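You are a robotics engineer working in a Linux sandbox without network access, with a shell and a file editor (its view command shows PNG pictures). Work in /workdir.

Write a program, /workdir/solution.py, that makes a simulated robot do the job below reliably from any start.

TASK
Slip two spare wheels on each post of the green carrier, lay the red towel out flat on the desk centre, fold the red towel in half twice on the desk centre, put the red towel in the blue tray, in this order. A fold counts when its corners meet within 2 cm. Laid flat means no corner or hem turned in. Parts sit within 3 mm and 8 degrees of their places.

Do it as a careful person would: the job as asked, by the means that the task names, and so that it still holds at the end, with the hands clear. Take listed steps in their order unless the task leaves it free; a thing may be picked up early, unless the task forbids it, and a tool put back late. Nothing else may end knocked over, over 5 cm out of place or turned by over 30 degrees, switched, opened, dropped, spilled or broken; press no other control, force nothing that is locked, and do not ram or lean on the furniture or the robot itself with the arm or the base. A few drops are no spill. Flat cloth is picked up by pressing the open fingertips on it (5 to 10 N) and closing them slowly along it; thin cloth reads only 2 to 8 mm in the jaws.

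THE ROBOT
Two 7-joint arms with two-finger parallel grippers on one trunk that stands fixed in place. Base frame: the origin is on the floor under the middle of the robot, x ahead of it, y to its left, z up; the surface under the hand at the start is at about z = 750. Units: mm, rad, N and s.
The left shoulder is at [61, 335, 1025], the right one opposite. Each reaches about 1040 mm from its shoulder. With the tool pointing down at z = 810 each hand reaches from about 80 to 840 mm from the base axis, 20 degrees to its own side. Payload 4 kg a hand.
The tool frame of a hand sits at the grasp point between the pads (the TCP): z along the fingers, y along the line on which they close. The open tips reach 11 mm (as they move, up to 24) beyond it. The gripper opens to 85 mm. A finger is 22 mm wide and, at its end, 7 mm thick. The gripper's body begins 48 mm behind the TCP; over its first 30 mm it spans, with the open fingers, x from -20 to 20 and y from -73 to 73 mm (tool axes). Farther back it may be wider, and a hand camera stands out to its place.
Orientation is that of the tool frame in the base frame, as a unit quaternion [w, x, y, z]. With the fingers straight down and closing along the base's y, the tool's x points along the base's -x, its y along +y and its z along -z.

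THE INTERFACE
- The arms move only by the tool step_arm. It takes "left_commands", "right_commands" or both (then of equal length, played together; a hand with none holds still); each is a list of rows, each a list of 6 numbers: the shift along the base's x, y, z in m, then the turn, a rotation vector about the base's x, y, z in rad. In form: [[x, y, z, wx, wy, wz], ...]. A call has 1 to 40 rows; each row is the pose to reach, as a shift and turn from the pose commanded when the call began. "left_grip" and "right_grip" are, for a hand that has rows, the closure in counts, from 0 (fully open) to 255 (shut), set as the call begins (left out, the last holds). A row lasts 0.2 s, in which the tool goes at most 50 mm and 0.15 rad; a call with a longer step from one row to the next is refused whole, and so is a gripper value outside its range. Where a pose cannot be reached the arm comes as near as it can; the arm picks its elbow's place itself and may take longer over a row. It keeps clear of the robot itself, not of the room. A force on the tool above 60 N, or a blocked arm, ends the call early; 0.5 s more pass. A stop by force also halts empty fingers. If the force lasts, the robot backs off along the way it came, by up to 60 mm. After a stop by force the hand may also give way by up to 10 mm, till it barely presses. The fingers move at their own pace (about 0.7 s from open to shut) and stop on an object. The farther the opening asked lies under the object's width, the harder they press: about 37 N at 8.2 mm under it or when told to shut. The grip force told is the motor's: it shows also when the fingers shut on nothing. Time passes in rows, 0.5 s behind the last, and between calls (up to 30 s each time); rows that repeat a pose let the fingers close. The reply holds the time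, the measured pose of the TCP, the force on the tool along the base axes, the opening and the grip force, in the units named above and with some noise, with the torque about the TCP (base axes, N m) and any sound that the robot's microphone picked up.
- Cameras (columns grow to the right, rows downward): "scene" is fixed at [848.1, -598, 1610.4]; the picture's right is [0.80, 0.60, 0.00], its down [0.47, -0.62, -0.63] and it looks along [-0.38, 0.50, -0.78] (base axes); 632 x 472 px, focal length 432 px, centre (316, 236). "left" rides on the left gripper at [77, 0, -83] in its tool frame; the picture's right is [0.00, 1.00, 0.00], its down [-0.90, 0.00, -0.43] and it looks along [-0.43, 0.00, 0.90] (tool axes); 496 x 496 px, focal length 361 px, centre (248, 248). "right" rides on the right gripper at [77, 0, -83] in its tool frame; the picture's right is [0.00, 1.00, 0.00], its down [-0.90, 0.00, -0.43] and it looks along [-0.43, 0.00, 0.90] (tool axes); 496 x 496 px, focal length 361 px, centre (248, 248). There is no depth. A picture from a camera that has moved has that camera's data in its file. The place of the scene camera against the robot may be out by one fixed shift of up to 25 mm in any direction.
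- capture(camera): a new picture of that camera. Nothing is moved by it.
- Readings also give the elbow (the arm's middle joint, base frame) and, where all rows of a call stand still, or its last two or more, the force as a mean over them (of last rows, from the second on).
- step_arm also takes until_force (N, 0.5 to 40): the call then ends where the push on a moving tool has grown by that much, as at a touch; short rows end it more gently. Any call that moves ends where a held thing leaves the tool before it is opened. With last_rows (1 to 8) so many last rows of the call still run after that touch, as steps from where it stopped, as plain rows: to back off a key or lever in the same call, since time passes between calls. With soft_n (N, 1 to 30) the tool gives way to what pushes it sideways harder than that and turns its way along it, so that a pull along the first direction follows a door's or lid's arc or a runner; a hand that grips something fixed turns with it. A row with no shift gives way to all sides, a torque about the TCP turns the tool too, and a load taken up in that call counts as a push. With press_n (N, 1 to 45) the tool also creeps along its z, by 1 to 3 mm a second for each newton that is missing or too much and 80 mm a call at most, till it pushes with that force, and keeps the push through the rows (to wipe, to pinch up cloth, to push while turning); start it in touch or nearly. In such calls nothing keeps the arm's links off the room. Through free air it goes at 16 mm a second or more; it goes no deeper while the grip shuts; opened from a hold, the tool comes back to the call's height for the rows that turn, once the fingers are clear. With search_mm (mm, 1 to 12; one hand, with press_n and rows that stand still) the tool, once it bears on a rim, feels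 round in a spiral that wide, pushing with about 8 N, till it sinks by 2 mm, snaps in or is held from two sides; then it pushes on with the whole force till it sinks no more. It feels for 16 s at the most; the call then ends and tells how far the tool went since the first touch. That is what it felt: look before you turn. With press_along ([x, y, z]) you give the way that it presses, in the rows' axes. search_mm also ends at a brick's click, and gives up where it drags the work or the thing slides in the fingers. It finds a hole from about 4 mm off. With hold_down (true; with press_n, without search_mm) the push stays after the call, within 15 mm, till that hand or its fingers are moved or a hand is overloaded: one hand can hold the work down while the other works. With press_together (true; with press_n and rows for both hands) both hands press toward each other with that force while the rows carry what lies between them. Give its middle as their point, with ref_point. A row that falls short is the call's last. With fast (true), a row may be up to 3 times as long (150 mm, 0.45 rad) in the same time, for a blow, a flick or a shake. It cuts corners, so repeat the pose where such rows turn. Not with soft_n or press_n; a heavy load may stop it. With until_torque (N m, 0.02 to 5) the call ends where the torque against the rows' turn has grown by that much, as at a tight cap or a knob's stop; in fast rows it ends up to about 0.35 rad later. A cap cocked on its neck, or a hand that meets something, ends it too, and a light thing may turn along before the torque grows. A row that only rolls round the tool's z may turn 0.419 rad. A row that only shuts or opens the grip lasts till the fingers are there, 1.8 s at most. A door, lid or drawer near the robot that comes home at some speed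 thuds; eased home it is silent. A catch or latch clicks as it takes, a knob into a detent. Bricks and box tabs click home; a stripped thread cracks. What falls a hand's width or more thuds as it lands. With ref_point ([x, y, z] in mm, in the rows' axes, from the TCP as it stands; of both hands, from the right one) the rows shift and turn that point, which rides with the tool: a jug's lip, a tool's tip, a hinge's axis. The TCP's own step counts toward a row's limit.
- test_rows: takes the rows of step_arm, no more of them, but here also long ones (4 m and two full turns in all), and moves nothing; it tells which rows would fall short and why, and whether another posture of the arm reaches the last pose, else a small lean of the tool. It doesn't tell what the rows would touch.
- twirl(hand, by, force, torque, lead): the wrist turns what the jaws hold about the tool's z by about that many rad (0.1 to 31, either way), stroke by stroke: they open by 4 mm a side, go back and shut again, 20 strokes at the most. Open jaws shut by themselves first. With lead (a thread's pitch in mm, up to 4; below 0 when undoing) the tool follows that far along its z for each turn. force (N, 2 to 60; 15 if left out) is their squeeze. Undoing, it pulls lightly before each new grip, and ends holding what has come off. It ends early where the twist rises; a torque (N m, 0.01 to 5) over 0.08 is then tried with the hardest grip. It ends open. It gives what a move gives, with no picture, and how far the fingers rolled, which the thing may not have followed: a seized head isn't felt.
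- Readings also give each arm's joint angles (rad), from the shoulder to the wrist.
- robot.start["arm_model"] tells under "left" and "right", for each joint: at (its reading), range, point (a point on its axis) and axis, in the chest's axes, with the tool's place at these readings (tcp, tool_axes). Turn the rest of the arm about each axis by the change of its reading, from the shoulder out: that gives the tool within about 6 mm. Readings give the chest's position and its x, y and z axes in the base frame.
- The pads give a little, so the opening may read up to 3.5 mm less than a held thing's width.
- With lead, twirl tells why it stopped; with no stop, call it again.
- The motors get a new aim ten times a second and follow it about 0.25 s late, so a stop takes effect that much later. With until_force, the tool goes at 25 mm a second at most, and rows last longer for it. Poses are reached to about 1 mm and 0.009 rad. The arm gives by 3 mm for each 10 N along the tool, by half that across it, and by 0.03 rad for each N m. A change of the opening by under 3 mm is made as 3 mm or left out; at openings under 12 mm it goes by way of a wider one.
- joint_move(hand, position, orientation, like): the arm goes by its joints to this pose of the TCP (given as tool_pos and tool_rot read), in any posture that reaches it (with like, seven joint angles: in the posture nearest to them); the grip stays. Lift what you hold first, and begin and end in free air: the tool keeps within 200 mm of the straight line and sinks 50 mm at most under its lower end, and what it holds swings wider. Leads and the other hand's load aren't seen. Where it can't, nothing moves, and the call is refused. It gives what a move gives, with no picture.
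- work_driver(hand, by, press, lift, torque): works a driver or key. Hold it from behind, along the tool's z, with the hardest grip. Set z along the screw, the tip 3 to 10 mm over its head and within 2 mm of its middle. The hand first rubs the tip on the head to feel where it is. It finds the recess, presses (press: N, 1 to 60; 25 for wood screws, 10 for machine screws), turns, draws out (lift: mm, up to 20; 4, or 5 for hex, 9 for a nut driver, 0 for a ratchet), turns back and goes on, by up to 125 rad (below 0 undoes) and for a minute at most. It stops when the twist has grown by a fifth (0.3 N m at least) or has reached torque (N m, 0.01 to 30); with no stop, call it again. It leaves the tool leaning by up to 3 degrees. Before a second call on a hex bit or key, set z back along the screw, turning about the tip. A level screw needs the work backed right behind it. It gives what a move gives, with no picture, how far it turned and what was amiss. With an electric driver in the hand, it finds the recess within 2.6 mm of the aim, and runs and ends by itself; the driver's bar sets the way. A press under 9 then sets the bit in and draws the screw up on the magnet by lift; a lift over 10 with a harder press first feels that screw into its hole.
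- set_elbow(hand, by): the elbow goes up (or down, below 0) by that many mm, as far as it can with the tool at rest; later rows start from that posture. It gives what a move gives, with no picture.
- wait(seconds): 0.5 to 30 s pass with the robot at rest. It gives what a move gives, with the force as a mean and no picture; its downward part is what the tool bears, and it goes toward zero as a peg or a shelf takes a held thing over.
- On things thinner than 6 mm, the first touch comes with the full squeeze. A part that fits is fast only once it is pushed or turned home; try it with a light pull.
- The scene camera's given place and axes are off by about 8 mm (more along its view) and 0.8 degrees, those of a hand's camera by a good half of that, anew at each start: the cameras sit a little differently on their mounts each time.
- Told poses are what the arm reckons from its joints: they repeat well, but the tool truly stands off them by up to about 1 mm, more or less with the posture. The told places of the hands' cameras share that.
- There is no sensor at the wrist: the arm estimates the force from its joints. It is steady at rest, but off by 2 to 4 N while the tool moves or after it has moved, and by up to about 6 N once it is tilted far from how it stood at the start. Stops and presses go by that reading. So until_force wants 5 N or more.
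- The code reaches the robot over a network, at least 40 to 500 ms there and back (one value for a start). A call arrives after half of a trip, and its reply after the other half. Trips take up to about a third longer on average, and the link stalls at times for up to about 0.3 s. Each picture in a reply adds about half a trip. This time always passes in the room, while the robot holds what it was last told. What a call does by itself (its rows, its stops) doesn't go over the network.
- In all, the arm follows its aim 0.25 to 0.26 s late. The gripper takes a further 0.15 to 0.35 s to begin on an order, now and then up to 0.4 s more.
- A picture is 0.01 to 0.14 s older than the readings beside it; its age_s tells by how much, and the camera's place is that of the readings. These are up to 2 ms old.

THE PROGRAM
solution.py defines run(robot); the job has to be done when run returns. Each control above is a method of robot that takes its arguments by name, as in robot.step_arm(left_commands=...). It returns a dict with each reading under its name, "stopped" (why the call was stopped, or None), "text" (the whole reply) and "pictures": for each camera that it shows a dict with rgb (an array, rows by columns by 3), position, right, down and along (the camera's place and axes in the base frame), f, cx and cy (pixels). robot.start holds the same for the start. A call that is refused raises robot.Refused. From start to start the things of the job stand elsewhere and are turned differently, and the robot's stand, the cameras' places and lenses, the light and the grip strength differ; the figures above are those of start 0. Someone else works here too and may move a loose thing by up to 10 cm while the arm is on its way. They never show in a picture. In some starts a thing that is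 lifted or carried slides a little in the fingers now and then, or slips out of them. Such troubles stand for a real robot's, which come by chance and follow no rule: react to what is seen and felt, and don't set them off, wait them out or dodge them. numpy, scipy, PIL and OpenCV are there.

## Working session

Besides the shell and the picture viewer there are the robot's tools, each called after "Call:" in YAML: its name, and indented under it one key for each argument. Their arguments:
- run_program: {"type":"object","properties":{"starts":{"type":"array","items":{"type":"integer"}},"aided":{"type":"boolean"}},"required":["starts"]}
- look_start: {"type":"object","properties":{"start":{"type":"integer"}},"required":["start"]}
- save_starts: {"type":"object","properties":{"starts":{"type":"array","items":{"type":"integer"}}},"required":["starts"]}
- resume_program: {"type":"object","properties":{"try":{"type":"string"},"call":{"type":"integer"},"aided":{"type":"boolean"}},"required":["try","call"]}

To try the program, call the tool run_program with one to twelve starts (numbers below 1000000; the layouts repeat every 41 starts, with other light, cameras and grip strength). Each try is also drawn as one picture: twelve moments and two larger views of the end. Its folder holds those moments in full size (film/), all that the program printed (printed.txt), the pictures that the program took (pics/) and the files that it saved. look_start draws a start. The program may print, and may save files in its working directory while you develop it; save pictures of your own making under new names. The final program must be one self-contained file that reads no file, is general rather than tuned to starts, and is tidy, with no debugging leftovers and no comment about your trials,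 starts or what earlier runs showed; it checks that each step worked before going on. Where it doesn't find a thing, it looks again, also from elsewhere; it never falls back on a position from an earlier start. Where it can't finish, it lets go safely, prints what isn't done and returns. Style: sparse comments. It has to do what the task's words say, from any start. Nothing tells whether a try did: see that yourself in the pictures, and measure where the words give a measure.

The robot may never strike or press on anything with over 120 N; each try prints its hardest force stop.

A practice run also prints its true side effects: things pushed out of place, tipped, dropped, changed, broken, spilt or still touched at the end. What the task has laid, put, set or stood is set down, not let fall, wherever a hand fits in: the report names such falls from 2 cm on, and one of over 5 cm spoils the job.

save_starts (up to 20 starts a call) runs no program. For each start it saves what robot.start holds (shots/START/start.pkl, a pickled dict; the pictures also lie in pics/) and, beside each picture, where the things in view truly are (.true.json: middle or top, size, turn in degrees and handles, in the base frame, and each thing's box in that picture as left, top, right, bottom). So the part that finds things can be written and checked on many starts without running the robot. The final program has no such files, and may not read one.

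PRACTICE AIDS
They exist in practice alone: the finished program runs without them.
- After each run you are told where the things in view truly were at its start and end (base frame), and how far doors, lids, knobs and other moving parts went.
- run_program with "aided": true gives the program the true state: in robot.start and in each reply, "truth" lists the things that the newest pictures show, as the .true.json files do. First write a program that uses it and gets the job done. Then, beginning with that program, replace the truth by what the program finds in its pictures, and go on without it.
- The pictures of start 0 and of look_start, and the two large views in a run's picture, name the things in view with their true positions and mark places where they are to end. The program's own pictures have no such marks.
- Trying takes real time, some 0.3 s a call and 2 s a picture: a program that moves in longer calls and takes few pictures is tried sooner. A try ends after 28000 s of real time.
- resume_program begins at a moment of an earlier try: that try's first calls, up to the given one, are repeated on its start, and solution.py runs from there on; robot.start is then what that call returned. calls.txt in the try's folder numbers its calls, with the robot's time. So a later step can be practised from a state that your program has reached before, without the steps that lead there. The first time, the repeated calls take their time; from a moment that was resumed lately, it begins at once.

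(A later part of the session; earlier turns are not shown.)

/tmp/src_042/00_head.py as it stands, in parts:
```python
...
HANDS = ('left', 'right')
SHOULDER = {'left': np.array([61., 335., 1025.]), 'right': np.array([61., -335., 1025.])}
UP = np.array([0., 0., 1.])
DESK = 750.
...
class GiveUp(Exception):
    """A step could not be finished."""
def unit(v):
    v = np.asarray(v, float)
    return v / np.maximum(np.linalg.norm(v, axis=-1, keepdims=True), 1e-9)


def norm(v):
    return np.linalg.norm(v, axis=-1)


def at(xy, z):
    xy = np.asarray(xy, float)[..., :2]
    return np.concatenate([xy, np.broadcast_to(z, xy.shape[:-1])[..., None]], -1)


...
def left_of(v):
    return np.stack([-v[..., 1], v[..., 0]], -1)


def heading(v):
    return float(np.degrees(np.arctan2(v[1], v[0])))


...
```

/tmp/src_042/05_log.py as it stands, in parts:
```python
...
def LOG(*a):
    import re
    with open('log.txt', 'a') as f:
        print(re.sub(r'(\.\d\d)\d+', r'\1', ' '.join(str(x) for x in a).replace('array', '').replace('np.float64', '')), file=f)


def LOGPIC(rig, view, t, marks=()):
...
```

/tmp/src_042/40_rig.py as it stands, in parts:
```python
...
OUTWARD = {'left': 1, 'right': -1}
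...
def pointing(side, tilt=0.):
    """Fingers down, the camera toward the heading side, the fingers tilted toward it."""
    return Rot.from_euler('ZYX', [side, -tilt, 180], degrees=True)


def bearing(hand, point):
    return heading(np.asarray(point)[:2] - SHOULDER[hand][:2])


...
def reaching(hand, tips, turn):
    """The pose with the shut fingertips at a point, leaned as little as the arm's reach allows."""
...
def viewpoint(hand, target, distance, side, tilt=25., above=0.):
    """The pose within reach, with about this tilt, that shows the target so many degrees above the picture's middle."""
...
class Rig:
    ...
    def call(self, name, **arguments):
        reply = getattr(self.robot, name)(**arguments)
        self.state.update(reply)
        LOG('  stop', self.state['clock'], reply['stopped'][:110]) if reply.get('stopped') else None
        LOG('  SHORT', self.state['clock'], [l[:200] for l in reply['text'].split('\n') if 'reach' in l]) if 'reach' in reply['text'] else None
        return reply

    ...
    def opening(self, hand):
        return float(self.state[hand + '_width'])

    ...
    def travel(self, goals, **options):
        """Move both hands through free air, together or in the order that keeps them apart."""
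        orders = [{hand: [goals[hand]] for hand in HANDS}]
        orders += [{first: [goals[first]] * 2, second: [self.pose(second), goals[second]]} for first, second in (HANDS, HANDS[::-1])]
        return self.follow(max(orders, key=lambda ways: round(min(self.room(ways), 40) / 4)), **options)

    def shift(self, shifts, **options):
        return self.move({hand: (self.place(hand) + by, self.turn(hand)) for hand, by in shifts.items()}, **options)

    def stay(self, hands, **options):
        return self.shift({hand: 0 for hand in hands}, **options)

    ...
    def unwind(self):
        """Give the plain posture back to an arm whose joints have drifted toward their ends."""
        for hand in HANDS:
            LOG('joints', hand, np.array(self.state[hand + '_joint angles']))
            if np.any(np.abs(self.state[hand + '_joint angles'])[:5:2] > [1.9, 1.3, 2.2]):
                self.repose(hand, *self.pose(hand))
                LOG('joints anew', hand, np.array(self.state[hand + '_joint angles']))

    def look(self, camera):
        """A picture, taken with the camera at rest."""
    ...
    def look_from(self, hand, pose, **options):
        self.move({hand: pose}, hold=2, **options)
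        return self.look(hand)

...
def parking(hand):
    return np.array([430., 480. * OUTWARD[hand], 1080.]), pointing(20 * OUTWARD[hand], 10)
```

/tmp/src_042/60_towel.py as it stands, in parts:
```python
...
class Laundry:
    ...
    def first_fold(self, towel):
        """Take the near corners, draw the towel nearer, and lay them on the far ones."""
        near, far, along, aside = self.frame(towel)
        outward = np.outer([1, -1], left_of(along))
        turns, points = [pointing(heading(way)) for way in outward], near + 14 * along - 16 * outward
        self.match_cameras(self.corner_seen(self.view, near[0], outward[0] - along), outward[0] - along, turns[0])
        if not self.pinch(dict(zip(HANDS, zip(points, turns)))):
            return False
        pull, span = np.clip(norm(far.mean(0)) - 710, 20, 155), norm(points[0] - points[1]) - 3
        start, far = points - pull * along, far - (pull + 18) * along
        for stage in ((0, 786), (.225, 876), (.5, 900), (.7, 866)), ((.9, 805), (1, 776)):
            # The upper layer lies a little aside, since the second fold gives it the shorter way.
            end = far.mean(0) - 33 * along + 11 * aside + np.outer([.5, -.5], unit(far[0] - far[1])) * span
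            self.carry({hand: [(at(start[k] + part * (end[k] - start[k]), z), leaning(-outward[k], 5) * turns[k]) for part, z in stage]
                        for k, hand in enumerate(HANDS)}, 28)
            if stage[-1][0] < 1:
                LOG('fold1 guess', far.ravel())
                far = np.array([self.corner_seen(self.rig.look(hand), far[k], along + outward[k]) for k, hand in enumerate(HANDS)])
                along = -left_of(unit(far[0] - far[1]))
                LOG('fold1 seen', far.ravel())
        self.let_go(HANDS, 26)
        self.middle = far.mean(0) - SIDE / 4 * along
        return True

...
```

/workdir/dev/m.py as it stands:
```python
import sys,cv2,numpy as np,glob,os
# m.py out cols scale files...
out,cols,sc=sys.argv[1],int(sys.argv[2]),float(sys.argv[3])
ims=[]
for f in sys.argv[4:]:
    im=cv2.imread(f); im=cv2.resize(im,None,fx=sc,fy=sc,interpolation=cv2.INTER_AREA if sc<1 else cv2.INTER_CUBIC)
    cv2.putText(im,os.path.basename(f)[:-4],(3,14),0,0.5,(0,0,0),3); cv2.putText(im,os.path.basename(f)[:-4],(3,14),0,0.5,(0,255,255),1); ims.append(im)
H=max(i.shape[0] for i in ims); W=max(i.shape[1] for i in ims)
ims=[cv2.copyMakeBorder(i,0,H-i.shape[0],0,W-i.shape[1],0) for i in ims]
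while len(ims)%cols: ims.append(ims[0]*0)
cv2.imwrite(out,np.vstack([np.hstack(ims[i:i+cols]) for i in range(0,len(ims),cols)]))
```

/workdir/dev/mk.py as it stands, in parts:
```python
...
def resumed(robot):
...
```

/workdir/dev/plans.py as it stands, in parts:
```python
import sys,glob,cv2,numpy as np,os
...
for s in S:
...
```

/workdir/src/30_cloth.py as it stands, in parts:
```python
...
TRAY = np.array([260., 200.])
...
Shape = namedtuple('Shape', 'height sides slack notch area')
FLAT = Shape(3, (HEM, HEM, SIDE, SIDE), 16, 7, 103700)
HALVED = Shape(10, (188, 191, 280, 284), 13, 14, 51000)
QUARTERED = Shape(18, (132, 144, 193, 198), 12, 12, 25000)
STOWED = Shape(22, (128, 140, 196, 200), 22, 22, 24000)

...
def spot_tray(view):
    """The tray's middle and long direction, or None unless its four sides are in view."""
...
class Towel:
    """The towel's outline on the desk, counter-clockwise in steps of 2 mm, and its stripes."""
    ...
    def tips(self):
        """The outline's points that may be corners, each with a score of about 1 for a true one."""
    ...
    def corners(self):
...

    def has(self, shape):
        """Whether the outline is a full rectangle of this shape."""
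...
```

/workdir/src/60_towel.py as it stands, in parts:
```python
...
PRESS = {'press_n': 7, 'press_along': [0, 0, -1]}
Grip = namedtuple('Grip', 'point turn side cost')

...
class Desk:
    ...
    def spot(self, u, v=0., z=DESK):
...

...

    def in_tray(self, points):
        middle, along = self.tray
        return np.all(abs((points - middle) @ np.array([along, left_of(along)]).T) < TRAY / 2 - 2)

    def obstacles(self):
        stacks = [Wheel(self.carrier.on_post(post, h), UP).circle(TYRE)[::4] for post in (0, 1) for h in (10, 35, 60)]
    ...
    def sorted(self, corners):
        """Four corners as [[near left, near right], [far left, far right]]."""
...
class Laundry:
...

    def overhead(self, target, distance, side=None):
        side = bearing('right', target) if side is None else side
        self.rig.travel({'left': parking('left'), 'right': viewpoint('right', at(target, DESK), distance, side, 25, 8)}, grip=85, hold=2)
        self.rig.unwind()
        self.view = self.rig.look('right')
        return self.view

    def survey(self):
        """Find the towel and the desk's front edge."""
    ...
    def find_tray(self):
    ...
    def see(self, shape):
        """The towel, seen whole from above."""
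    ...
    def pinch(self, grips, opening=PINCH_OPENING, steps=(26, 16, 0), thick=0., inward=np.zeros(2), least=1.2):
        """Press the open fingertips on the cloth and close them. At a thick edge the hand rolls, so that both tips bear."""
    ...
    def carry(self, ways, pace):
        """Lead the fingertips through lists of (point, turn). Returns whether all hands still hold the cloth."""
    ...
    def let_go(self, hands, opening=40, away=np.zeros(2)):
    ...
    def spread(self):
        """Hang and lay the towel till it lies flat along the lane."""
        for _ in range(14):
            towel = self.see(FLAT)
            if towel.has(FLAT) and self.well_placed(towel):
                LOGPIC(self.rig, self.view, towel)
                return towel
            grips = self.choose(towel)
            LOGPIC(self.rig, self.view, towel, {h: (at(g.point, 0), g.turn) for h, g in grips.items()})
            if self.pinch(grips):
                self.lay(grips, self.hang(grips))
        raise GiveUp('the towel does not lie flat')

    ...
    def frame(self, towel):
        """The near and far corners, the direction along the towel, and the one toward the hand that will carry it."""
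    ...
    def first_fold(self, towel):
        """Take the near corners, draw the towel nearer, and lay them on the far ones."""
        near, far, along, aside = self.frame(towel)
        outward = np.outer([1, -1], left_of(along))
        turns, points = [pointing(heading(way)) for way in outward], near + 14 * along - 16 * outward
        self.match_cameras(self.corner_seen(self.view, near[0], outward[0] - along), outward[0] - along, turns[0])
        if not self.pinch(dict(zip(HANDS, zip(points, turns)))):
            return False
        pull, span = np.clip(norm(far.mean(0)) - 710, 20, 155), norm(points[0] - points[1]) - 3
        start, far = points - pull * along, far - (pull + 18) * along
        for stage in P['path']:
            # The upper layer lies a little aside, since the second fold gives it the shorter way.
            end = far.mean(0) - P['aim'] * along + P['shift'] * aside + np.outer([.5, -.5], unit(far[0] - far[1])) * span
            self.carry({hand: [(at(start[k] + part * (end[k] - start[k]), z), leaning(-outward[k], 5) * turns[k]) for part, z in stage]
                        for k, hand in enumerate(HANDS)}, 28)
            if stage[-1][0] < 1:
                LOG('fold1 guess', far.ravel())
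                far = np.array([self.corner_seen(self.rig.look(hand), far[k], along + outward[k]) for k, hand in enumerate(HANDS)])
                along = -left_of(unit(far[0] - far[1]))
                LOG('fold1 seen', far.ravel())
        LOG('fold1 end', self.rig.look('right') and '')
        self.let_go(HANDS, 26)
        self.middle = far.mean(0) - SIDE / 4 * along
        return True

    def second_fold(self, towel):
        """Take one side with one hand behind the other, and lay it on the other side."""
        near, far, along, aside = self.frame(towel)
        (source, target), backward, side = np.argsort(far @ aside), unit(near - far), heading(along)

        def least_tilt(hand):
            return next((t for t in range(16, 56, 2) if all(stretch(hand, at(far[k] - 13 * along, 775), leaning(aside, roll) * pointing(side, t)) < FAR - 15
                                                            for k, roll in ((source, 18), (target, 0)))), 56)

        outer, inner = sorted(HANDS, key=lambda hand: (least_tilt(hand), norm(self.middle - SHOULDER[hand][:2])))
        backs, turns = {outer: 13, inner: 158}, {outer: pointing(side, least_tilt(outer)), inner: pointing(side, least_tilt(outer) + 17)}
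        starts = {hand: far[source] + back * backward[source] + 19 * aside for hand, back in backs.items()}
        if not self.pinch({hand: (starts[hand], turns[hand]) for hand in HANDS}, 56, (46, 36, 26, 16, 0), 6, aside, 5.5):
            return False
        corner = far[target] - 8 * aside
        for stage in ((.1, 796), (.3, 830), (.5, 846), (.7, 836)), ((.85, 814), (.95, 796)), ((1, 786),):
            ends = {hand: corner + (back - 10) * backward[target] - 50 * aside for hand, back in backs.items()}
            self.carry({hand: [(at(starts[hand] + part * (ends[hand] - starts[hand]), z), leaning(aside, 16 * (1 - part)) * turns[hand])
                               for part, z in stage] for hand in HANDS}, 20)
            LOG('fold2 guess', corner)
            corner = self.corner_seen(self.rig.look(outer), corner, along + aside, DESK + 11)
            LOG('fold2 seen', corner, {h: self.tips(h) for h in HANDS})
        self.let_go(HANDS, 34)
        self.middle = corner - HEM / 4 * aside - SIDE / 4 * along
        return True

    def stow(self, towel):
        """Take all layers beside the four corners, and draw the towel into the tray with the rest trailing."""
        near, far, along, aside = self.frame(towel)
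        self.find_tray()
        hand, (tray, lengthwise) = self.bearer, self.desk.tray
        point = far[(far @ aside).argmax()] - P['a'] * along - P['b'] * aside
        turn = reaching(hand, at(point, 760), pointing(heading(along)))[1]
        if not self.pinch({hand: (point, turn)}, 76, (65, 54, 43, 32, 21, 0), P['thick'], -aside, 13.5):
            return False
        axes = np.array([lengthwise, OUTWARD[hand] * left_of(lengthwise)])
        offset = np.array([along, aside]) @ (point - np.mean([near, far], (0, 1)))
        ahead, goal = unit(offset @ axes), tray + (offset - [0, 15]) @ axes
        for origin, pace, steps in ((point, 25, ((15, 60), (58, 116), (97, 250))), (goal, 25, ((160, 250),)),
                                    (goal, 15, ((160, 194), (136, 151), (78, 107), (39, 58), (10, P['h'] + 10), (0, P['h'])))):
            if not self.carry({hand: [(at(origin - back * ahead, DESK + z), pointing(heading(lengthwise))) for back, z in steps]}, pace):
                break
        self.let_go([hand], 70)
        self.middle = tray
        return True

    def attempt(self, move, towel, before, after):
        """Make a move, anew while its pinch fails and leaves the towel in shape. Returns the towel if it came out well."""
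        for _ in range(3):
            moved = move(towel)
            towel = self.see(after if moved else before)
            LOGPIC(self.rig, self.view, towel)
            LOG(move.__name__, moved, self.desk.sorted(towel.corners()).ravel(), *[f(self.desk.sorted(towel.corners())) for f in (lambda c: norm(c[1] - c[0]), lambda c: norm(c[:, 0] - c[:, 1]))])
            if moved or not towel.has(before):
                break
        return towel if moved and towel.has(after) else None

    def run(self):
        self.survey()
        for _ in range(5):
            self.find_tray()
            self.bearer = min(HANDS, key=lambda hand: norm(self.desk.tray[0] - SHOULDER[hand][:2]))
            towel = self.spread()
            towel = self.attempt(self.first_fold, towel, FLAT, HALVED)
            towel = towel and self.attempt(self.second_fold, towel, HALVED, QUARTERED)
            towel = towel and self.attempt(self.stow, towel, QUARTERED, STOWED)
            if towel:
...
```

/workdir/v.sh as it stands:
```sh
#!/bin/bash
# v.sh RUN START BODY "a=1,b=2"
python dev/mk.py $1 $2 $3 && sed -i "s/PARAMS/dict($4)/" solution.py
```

```bash
cd /workdir; cat > dev/x5.py <<'EOF'
P = dict(a=32, b=60, w=76, thick=0, h=40, iron=1, wide=76, n=2, press=5)
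P.update(PARAMS)


def O(rig, tag, cam='scene'):
    rig.call('capture', camera=cam)
    for t in rig.state['truth']:
        if t['name'] == 'red towel':
            C = np.array(t['own_corners'])
            O.k = getattr(O, 'k', np.argsort(C[:, 2])[[0, 3, 2, 1]])
            C = C[O.k]
            print(tag, 'MAX %.0f' % norm(C[:, None, :2] - C[:, :2]).max(), (C[1:] - C[0])[:, :2].astype(int).tolist(), 'z', (C[:, 2] - 750).astype(int).tolist(), 'top', t['top_z'] - 750, 'jaw', rig.opening('left'))


def run(robot):
    rig, self = resumed(robot)
    self.bearer = hand = 'left'
    self.middle = next(np.mean(t['own_corners'], 0)[:2] - [90, 60] for t in rig.state['truth'] if t['name'] == 'red towel')
    towel = Towel(rig.look('right'), self.middle, DESK + 18)
    O(rig, 'start')
    for n in range(P['n']):
        near, far, along, aside = self.frame(towel)
        tray, lengthwise = self.desk.tray
        if n < P['n'] - 1:
            tray = self.desk.spot(150, 40)[:2]
        point = far[(far @ aside).argmax()] - P['a'] * along - P['b'] * aside
        turn = reaching(hand, at(point, 760), pointing(heading(along)))[1]
        self.pinch({hand: (point, turn)}, P['w'], (*np.arange(P['w'] - 11, 20, -11.), 0), P['thick'], -aside, 1)
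        O(rig, 'pinched', hand)
        axes = np.array([lengthwise, OUTWARD[hand] * left_of(lengthwise)])
        offset = np.array([along, aside]) @ (point - np.mean([near, far], (0, 1)))
        ahead, goal = unit(offset @ axes), tray + (offset - [0, 15]) @ axes
        for k, (origin, pace, steps) in enumerate(((point, 25, ((15, 60), (58, 116), (97, 250))), (goal, 25, ((160, 250),)),
                                    (goal, 15, ((160, 194), (136, 151), (78, 107), (39, 58), (10, P['h'] + 10), (0, P['h']))))):
            self.carry({hand: [(at(origin - back * ahead, DESK + z), pointing(heading(lengthwise))) for back, z in steps]}, pace)
            if k:
                O(rig, ('hang', 'down')[k - 1], ('scene', hand)[k - 1])
        if P['iron']:
            rig.shift({hand: (DESK + 16 - self.tips(hand)[2]) * UP}, pace=6, until_force=8)
            press = {'press_n': P['press'], 'press_along': [0, 0, -1]}
            rig.stay([hand], hold=4, **press)
            O(rig, 'pressed', hand)
            for width in np.linspace(28, P['wide'], 5):
                rig.stay([hand], hold=2, grip=width, **press)
            O(rig, 'ironed %.0f' % (self.tips(hand)[2] - 750), hand)
        self.let_go([hand], P['wide'])
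        O(rig, 'laid', hand)
        self.middle = tray
        if n < P['n'] - 1:
            towel = self.see(QUARTERED)
    corner = at(goal + 30 * lengthwise + 55 * axes[1], DESK + 20)
    for side, tilt in ((0, 25), (-60, 45), (-90, 55)):
        rig.look_from(hand, viewpoint(hand, corner, 190, side, tilt), grip=85)
EOF
./v.sh 036 18 x5 "b=60"
```

```text
(no output)
```

Call:
resume_program:
  try: "036_start18"
  call: 100
  aided: true

```text
start 18: the program ran to its end; ended at 291 s after 68 calls; force stops 0; side effects: none; picture: runs/044_start18/film.png
truly, at the start (base frame, mm): green wheel carrier middle [713.0, -185.0, 788.0], turned -111.0 degrees; white-rimmed spare wheel middle [507.0, -128.0, 767.0], turned 71.0 degrees; white-rimmed spare wheel middle [495.0, -266.0, 766.0], turned 12.0 degrees; white-rimmed spare wheel middle [615.0, -173.0, 768.0], turned -90.0 degrees; white-rimmed spare wheel middle [615.0, -257.0, 768.0], turned -90.0 degrees; red towel middle [725.0, 73.0, 770.0], its own corners [[714.0, 119.0, 753.0], [620.0, 29.0, 756.0], [845.0, 0.0, 753.0], [695.0, 206.0, 776.0]], 28% lying open; desk centre top [665.0, 110.0, 750.0], turned -90.0 degrees; pit tray top [600.0, 435.0, 754.0], turned -94.0 degrees; small plywood board middle [615.0, -215.0, 753.0], turned -90.0 degrees
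truly, at the end (base frame, mm): green wheel carrier middle [713.0, -185.0, 788.0], turned -111.0 degrees; white-rimmed spare wheel middle [507.0, -128.0, 767.0], turned 71.0 degrees; white-rimmed spare wheel middle [495.0, -266.0, 766.0], turned 12.0 degrees; white-rimmed spare wheel middle [615.0, -173.0, 768.0], turned -90.0 degrees; white-rimmed spare wheel middle [615.0, -257.0, 768.0], turned -90.0 degrees; red towel middle [604.0, 418.0, 768.0], its own corners [[701.0, 475.0, 757.0], [694.0, 474.0, 780.0], [702.0, 469.0, 770.0], [698.0, 480.0, 766.0]], 25% lying open; desk centre top [665.0, 110.0, 750.0], turned -90.0 degrees; pit tray top [600.0, 435.0, 754.0], turned -94.0 degrees; small screwdriver middle [836.0, 464.0, 758.0], turned 7.0 degrees; blue tray middle [600.0, 435.0, 765.0], turned -94.0 degrees; 3 mm silver hex key middle [812.0, 509.0, 751.0], turned -10.0 degrees; art brush middle [865.0, 580.0, 755.0], turned 2.0 degrees; art brush middle [850.0, 608.0, 755.0], turned -1.0 degrees; white cap middle [910.0, 411.0, 758.0], turned 39.0 degrees; steel parts dish middle [920.0, 520.0, 760.0], turned -90.0 degrees; thread lock tube middle [929.0, 388.0, 756.0], turned 39.0 degrees
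truly, parts that move: right suspension arm turns from 0 (shut) to 22 (open) degrees: -0 at the start, -0 to -0 on the way, -0 at the end
start MAX 15 [[-9, -2], [-5, 3], [-4, 12]] z [3, 28, 16, 11] top 39.0 jaw 85.1
pinched MAX 10 [[-9, 5], [-2, 4], [-2, 10]] z [3, 34, 31, 14] top 71.0 jaw 17.1
hang MAX 16 [[-8, 14], [0, 12], [0, 16]] z [209, 246, 244, 225] top 284.0 jaw 17.1
down MAX 19 [[-9, 16], [-2, 14], [-1, 19]] z [3, 36, 33, 14] top 74.0 jaw 17.1
pressed MAX 13 [[-11, -6], [-3, -9], [-2, 3]] z [3, 19, 15, 9] top 52.0 jaw 17.1
ironed 12 MAX 11 [[-10, 0], [-2, -4], [-3, 7]] z [3, 22, 16, 12] top 34.0 jaw 75.9
laid MAX 10 [[-10, -2], [-2, -4], [-4, 6]] z [3, 25, 17, 12] top 34.0 jaw 75.9
pinched MAX 11 [[-10, 5], [-1, -1], [-3, 8]] z [3, 28, 26, 9] top 66.0 jaw 17.1
hang MAX 22 [[-7, 21], [2, 15], [0, 21]] z [205, 240, 239, 218] top 279.0 jaw 17.1
down MAX 12 [[-8, 0], [2, -6], [-1, 5]] z [7, 32, 29, 15] top 70.0 jaw 16.8
pressed MAX 14 [[-9, -8], [1, -13], [-1, 1]] z [7, 25, 18, 15] top 53.0 jaw 16.8
ironed 14 MAX 12 [[-9, 1], [1, -5], [-2, 6]] z [7, 26, 19, 15] top 37.0 jaw 75.6
laid MAX 12 [[-7, -1], [1, -6], [-3, 5]] z [7, 30, 20, 16] top 37.0 jaw 75.9
```

```bash
cd /workdir; python dev/m.py v/a.png 3 1 $(ls runs/044_start18/pics/*_left.png | tail -3)
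```

```text
(no output)
```

View /workdir/v/a.png

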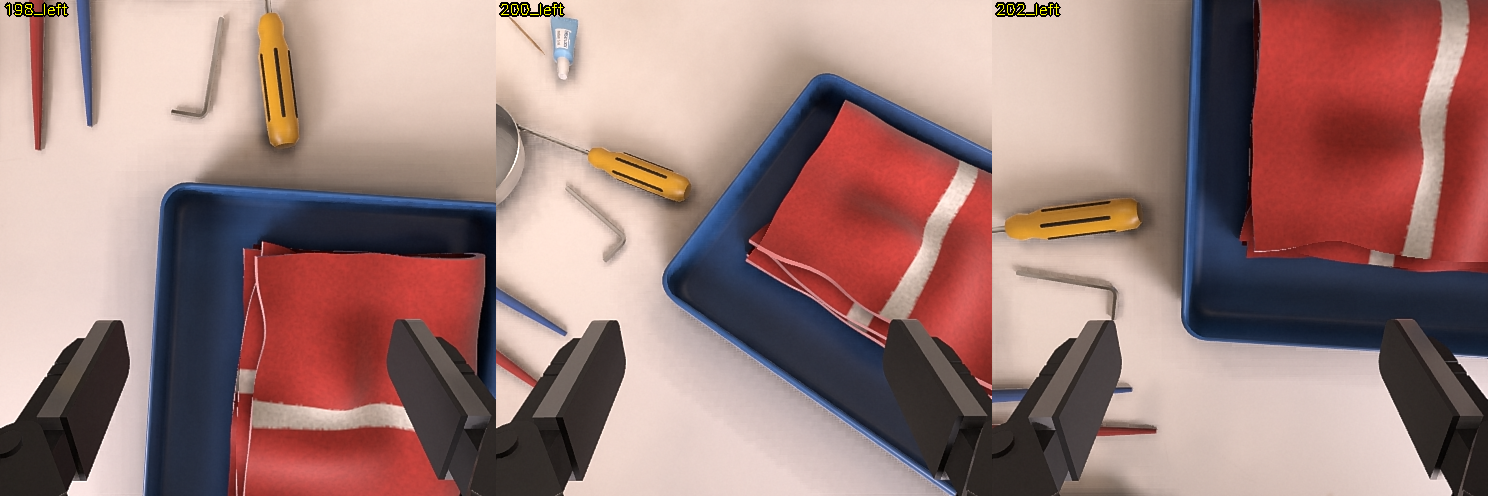

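```bash
cd /workdir; python - <<'EOF'
s=open('src/60_towel.py').read()
s=s.replace('''    def overhead(self, target, distance, side=None):
        side = bearing('right', target) if side is None else side
        self.rig.travel({'left': parking('left'), 'right': viewpoint('right', at(target, DESK), distance, side, 25, 8)}, grip=85, hold=2)
        self.rig.unwind()
        self.view = self.rig.look('right')
''','''    def overhead(self, target, distance, side=None, hand='right'):
        pose = viewpoint(hand, at(target, DESK), distance, bearing(hand, target) if side is None else side, 25, 8)
        self.rig.travel({**{other: parking(other) for other in HANDS}, hand: pose}, grip=85, hold=2)
        self.rig.unwind()
        self.view = self.rig.look(hand)
''')
s=s.replace('''    def in_tray(self, points):
        middle, along = self.tray
        return np.all(abs((points - middle) @ np.array([along, left_of(along)]).T) < TRAY / 2 - 2)

''','')
s=s.replace("for stage in P['path']:","for stage in ((0, 786), (.225, 876), (.5, 900), (.7, 866)), ((.9, 805), (1, 776)):")
s=s.replace("""            end = far.mean(0) - P['aim'] * along + P['shift'] * aside + np.outer([.5, -.5], unit(far[0] - far[1])) * span
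""","""            end = far.mean(0) + P['shift'] * aside + np.outer([.5, -.5], unit(far[0] - far[1])) * span
            end -= np.outer(P['aim'] - P['skew'] * outward @ aside, along)
""")
s=s.replace("        LOG('fold1 end', self.rig.look('right') and '')\n","")
s=s.replace("corner + (back - 10) * backward[target] - 50 * aside","corner + (back - P['fore']) * backward[target] - P['over'] * aside")
a=s.index('    def stow')
s=s[:a]+'''    def stow(self, towel):
        """Take all layers beside the four corners, draw the towel into the tray with the rest trailing, and smooth the pinch out."""
        near, far, along, aside = self.frame(towel)
        self.find_tray()
        rig, hand, (tray, lengthwise) = self.rig, self.bearer, self.desk.tray
        point = far[(far @ aside).argmax()] - P['a'] * along - P['b'] * aside
        if not self.pinch({hand: (point, reaching(hand, at(point, 760), pointing(heading(along)))[1])}, 76, (65, 54, 43, 32, 21, 0), least=13.5):
            return False
        axes = np.array([lengthwise, OUTWARD[hand] * left_of(lengthwise)])
        offset = np.array([along, aside]) @ (point - np.mean([near, far], (0, 1))) @ axes
        for origin, pace, steps in ((point, 25, ((15, 60), (58, 116), (97, 250))), (tray + offset, 25, ((160, 250),)),
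                                    (tray + offset, 15, ((160, 194), (136, 151), (78, 107), (39, 58), (10, 50), (0, 40)))):
            if not self.carry({hand: [(at(origin - back * unit(offset), DESK + z), pointing(heading(lengthwise))) for back, z in steps]}, pace):
                break
        else:
            rig.shift({hand: -24 * UP}, pace=6, until_force=8)
            rig.stay([hand], hold=4, **SMOOTH)
            LOG('pressed', self.tips(hand), rig.opening(hand))
            for width in range(28, 77, 12):
                rig.stay([hand], hold=2, grip=width, **SMOOTH)
        self.let_go([hand], 76)
        return True

    def in_tray(self):
        """Whether the towel lies folded within the tray's rim."""
        for distance in (420, 520):
            view = self.overhead(self.desk.tray[0], distance, hand=self.bearer)
            tray, towel = spot_tray(view), Towel(view, self.desk.tray[0], DESK + STOWED.height)
            LOGPIC(self.rig, view, towel)
            LOG('stow', True, self.desk.sorted(towel.corners()).ravel(), *[f(self.desk.sorted(towel.corners())) for f in (lambda c: norm(c[1] - c[0]), lambda c: norm(c[:, 0] - c[:, 1]))]) if towel.found else None
            if towel.found:
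                self.middle = towel.middle
                if tray and towel.has(STOWED):
                    return np.all(abs((towel.outline - tray[0]) @ np.array([tray[1], left_of(tray[1])]).T) < TRAY / 2 - 2)
        return False

    def folded(self, fold, towel, shape):
        """Make a fold. Returns the towel if it then has this shape."""
        if not fold(towel):
            LOG(fold.__name__, False)
            return None
        towel = self.see(shape)
        LOGPIC(self.rig, self.view, towel)
        LOG(fold.__name__, True, self.desk.sorted(towel.corners()).ravel(), *[f(self.desk.sorted(towel.corners())) for f in (lambda c: norm(c[1] - c[0]), lambda c: norm(c[:, 0] - c[:, 1]))])
        return towel if towel.has(shape) else None

    def run(self):
        self.survey()
        for _ in range(8):
            self.find_tray()
            self.bearer = min(HANDS, key=lambda hand: norm(self.desk.tray[0] - SHOULDER[hand][:2]))
            towel = self.folded(self.first_fold, self.spread(), HALVED)
            towel = towel and self.folded(self.second_fold, towel, QUARTERED)
            if towel and self.stow(towel) and self.in_tray():
                return
        raise GiveUp('the towel did not come out neatly')


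'''
s=s.replace("Grip = namedtuple","SMOOTH = {**PRESS, 'press_n': 5}\nGrip = namedtuple")
s=s.replace("for _ in range(14):\n            towel = self.see(FLAT)","for _ in range(24):\n            towel = self.see(FLAT)")
open('src/60_towel.py','w').write(s)
s=open('src/30_cloth.py').read()
s=s.replace("STOWED = Shape(22, (128, 140, 196, 200), 22, 22, 24000)","STOWED = Shape(22, (130, 140, 193, 198), 18, 16, 24000)")
open('src/30_cloth.py','w').write(s)
s=open('dev/r_cycle.py').read()
a=s.index("            first = "); b=s.index("    except")
s=s[:a]+'''            P.update(a=32, b=int(rng.choice([56, 62])), aim=33, skew=3, shift=11, fore=13, over=47)
            LOG('verdict', P['b'])
            self.find_tray()
            self.bearer = min(HANDS, key=lambda hand: norm(self.desk.tray[0] - SHOULDER[hand][:2]))
            towel = self.folded(self.first_fold, self.spread(), HALVED)
            towel = towel and self.folded(self.second_fold, towel, QUARTERED)
            LOG('verdict', bool(towel and self.stow(towel) and self.in_tray()))
'''+s[b:]
open('dev/r_cycle.py','w').write(s)
EOF
./b.sh r_cycle; R=:8 W=8 SC=.44 python dev/plans.py 043 0 14 17; grep -h "choose\|pinched\|placed\|left the tool" runs/043_start17/log.txt | head -24 | cut -c1-210
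```

```text
choose [(2.32), (1.71), (1.67), (1.64)] {'left': (([708.52, 151.99]), ([71.52,  0.  ]), (90.09), (0.0)), 'right': (([661.22, -21.73]), ([-98.24,   0.  ]), (-89.90), (0.0))}
pinched {'left': 4.0, 'right': 6.3}
choose [(2.04), (1.86), (1.72), (1.3)] {'left': (([684.14, -67.62]), ([97.02, 20.  ]), (75.09), (0.89)), 'right': (([ 916.29, -123.78]), ([ 28.21, -40.  ]), (-74.90), (0.5))}
pinched {'left': 0.0, 'right': 4.0}
choose [(2.01), (1.7), (1.15), (1.12)] {'left': (([687.06, -69.9 ]), ([97.18, 20.  ]), (75.09), (0.89)), 'right': (([ 907.77, -144.82]), ([ -9.23, -40.  ]), (-74.90), (0.5))}
  stop 140.1 stopped in row 2 (left hand): the held thing left the tool; the commanded pose is now the measured one
pinched {'left': 0.0, 'right': 2.6}
choose [(1.44), (1.14), (1.03), (0.71)] {'left': (([692.43, -70.8 ]), ([94.56, 20.  ]), (75.09), (1.13)), 'right': (([ 913.87, -149.8 ]), ([ -2.53, -40.  ]), (-74.90), (0.5))}
  stop 166.0 stopped in row 2 (left hand): the held thing left the tool; the commanded pose is now the measured one
pinched {'left': 0.0, 'right': 4.0}
choose [(1.06), (0.74), (0.52), (0.45)] {'left': (([719.84,  61.32]), ([108.77,  10.  ]), (75.09), (0.12))}
pinched {'left': 4.0}
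choose [(2.21), (1.58), (1.25), (1.18)] {'left': (([805.93, 133.49]), ([ 10.72, -20.  ]), (75.09), (0.67)), 'right': (([605.38,  -4.87]), ([-99.91,   0.  ]), (-74.90), (0.42))}
pinched {'left': 2.3, 'right': 4.0}
placed [   0.23   99.83   25.1  -178.29] [ 395.65  129.16  418.19 -143.26] 59.00
choose [(2.97), (2.49), (1.29), (1.29)] {'left': (([530.87, 111.86]), ([93.11,  0.  ]), (90.09), (0.0)), 'right': (([ 552.98, -126.44]), ([-83.13,   0.  ]), (-89.90), (0.0))}
pinched {'left': 4.3, 'right': 4.0}
placed [  31.41  155.95   21.79 -120.99] [ 423.79  134.82  413.17 -137.34] 34.79
pinched {'left': 4.3, 'right': 4.3}
pinched {'left': 5.9, 'right': 11.6}
pinched {'left': 19.1}
choose [(0.92), (0.68), (0.36), (0.09)] {'left': (([589.81, 375.25]), ([89.74,  0.  ]), (90.09), (0.0))}
pinched {'left': 7.9}
choose [(1.19), (1.05), (1.04), (1.0)] {'left': (([918.7 ,  20.13]), ([-32.13, -50.  ]), (-9.90), (0.69)), 'right': (([695.32,  -2.1 ]), ([ 83.54, -10.  ]), (-99.90), (0.29))}
```

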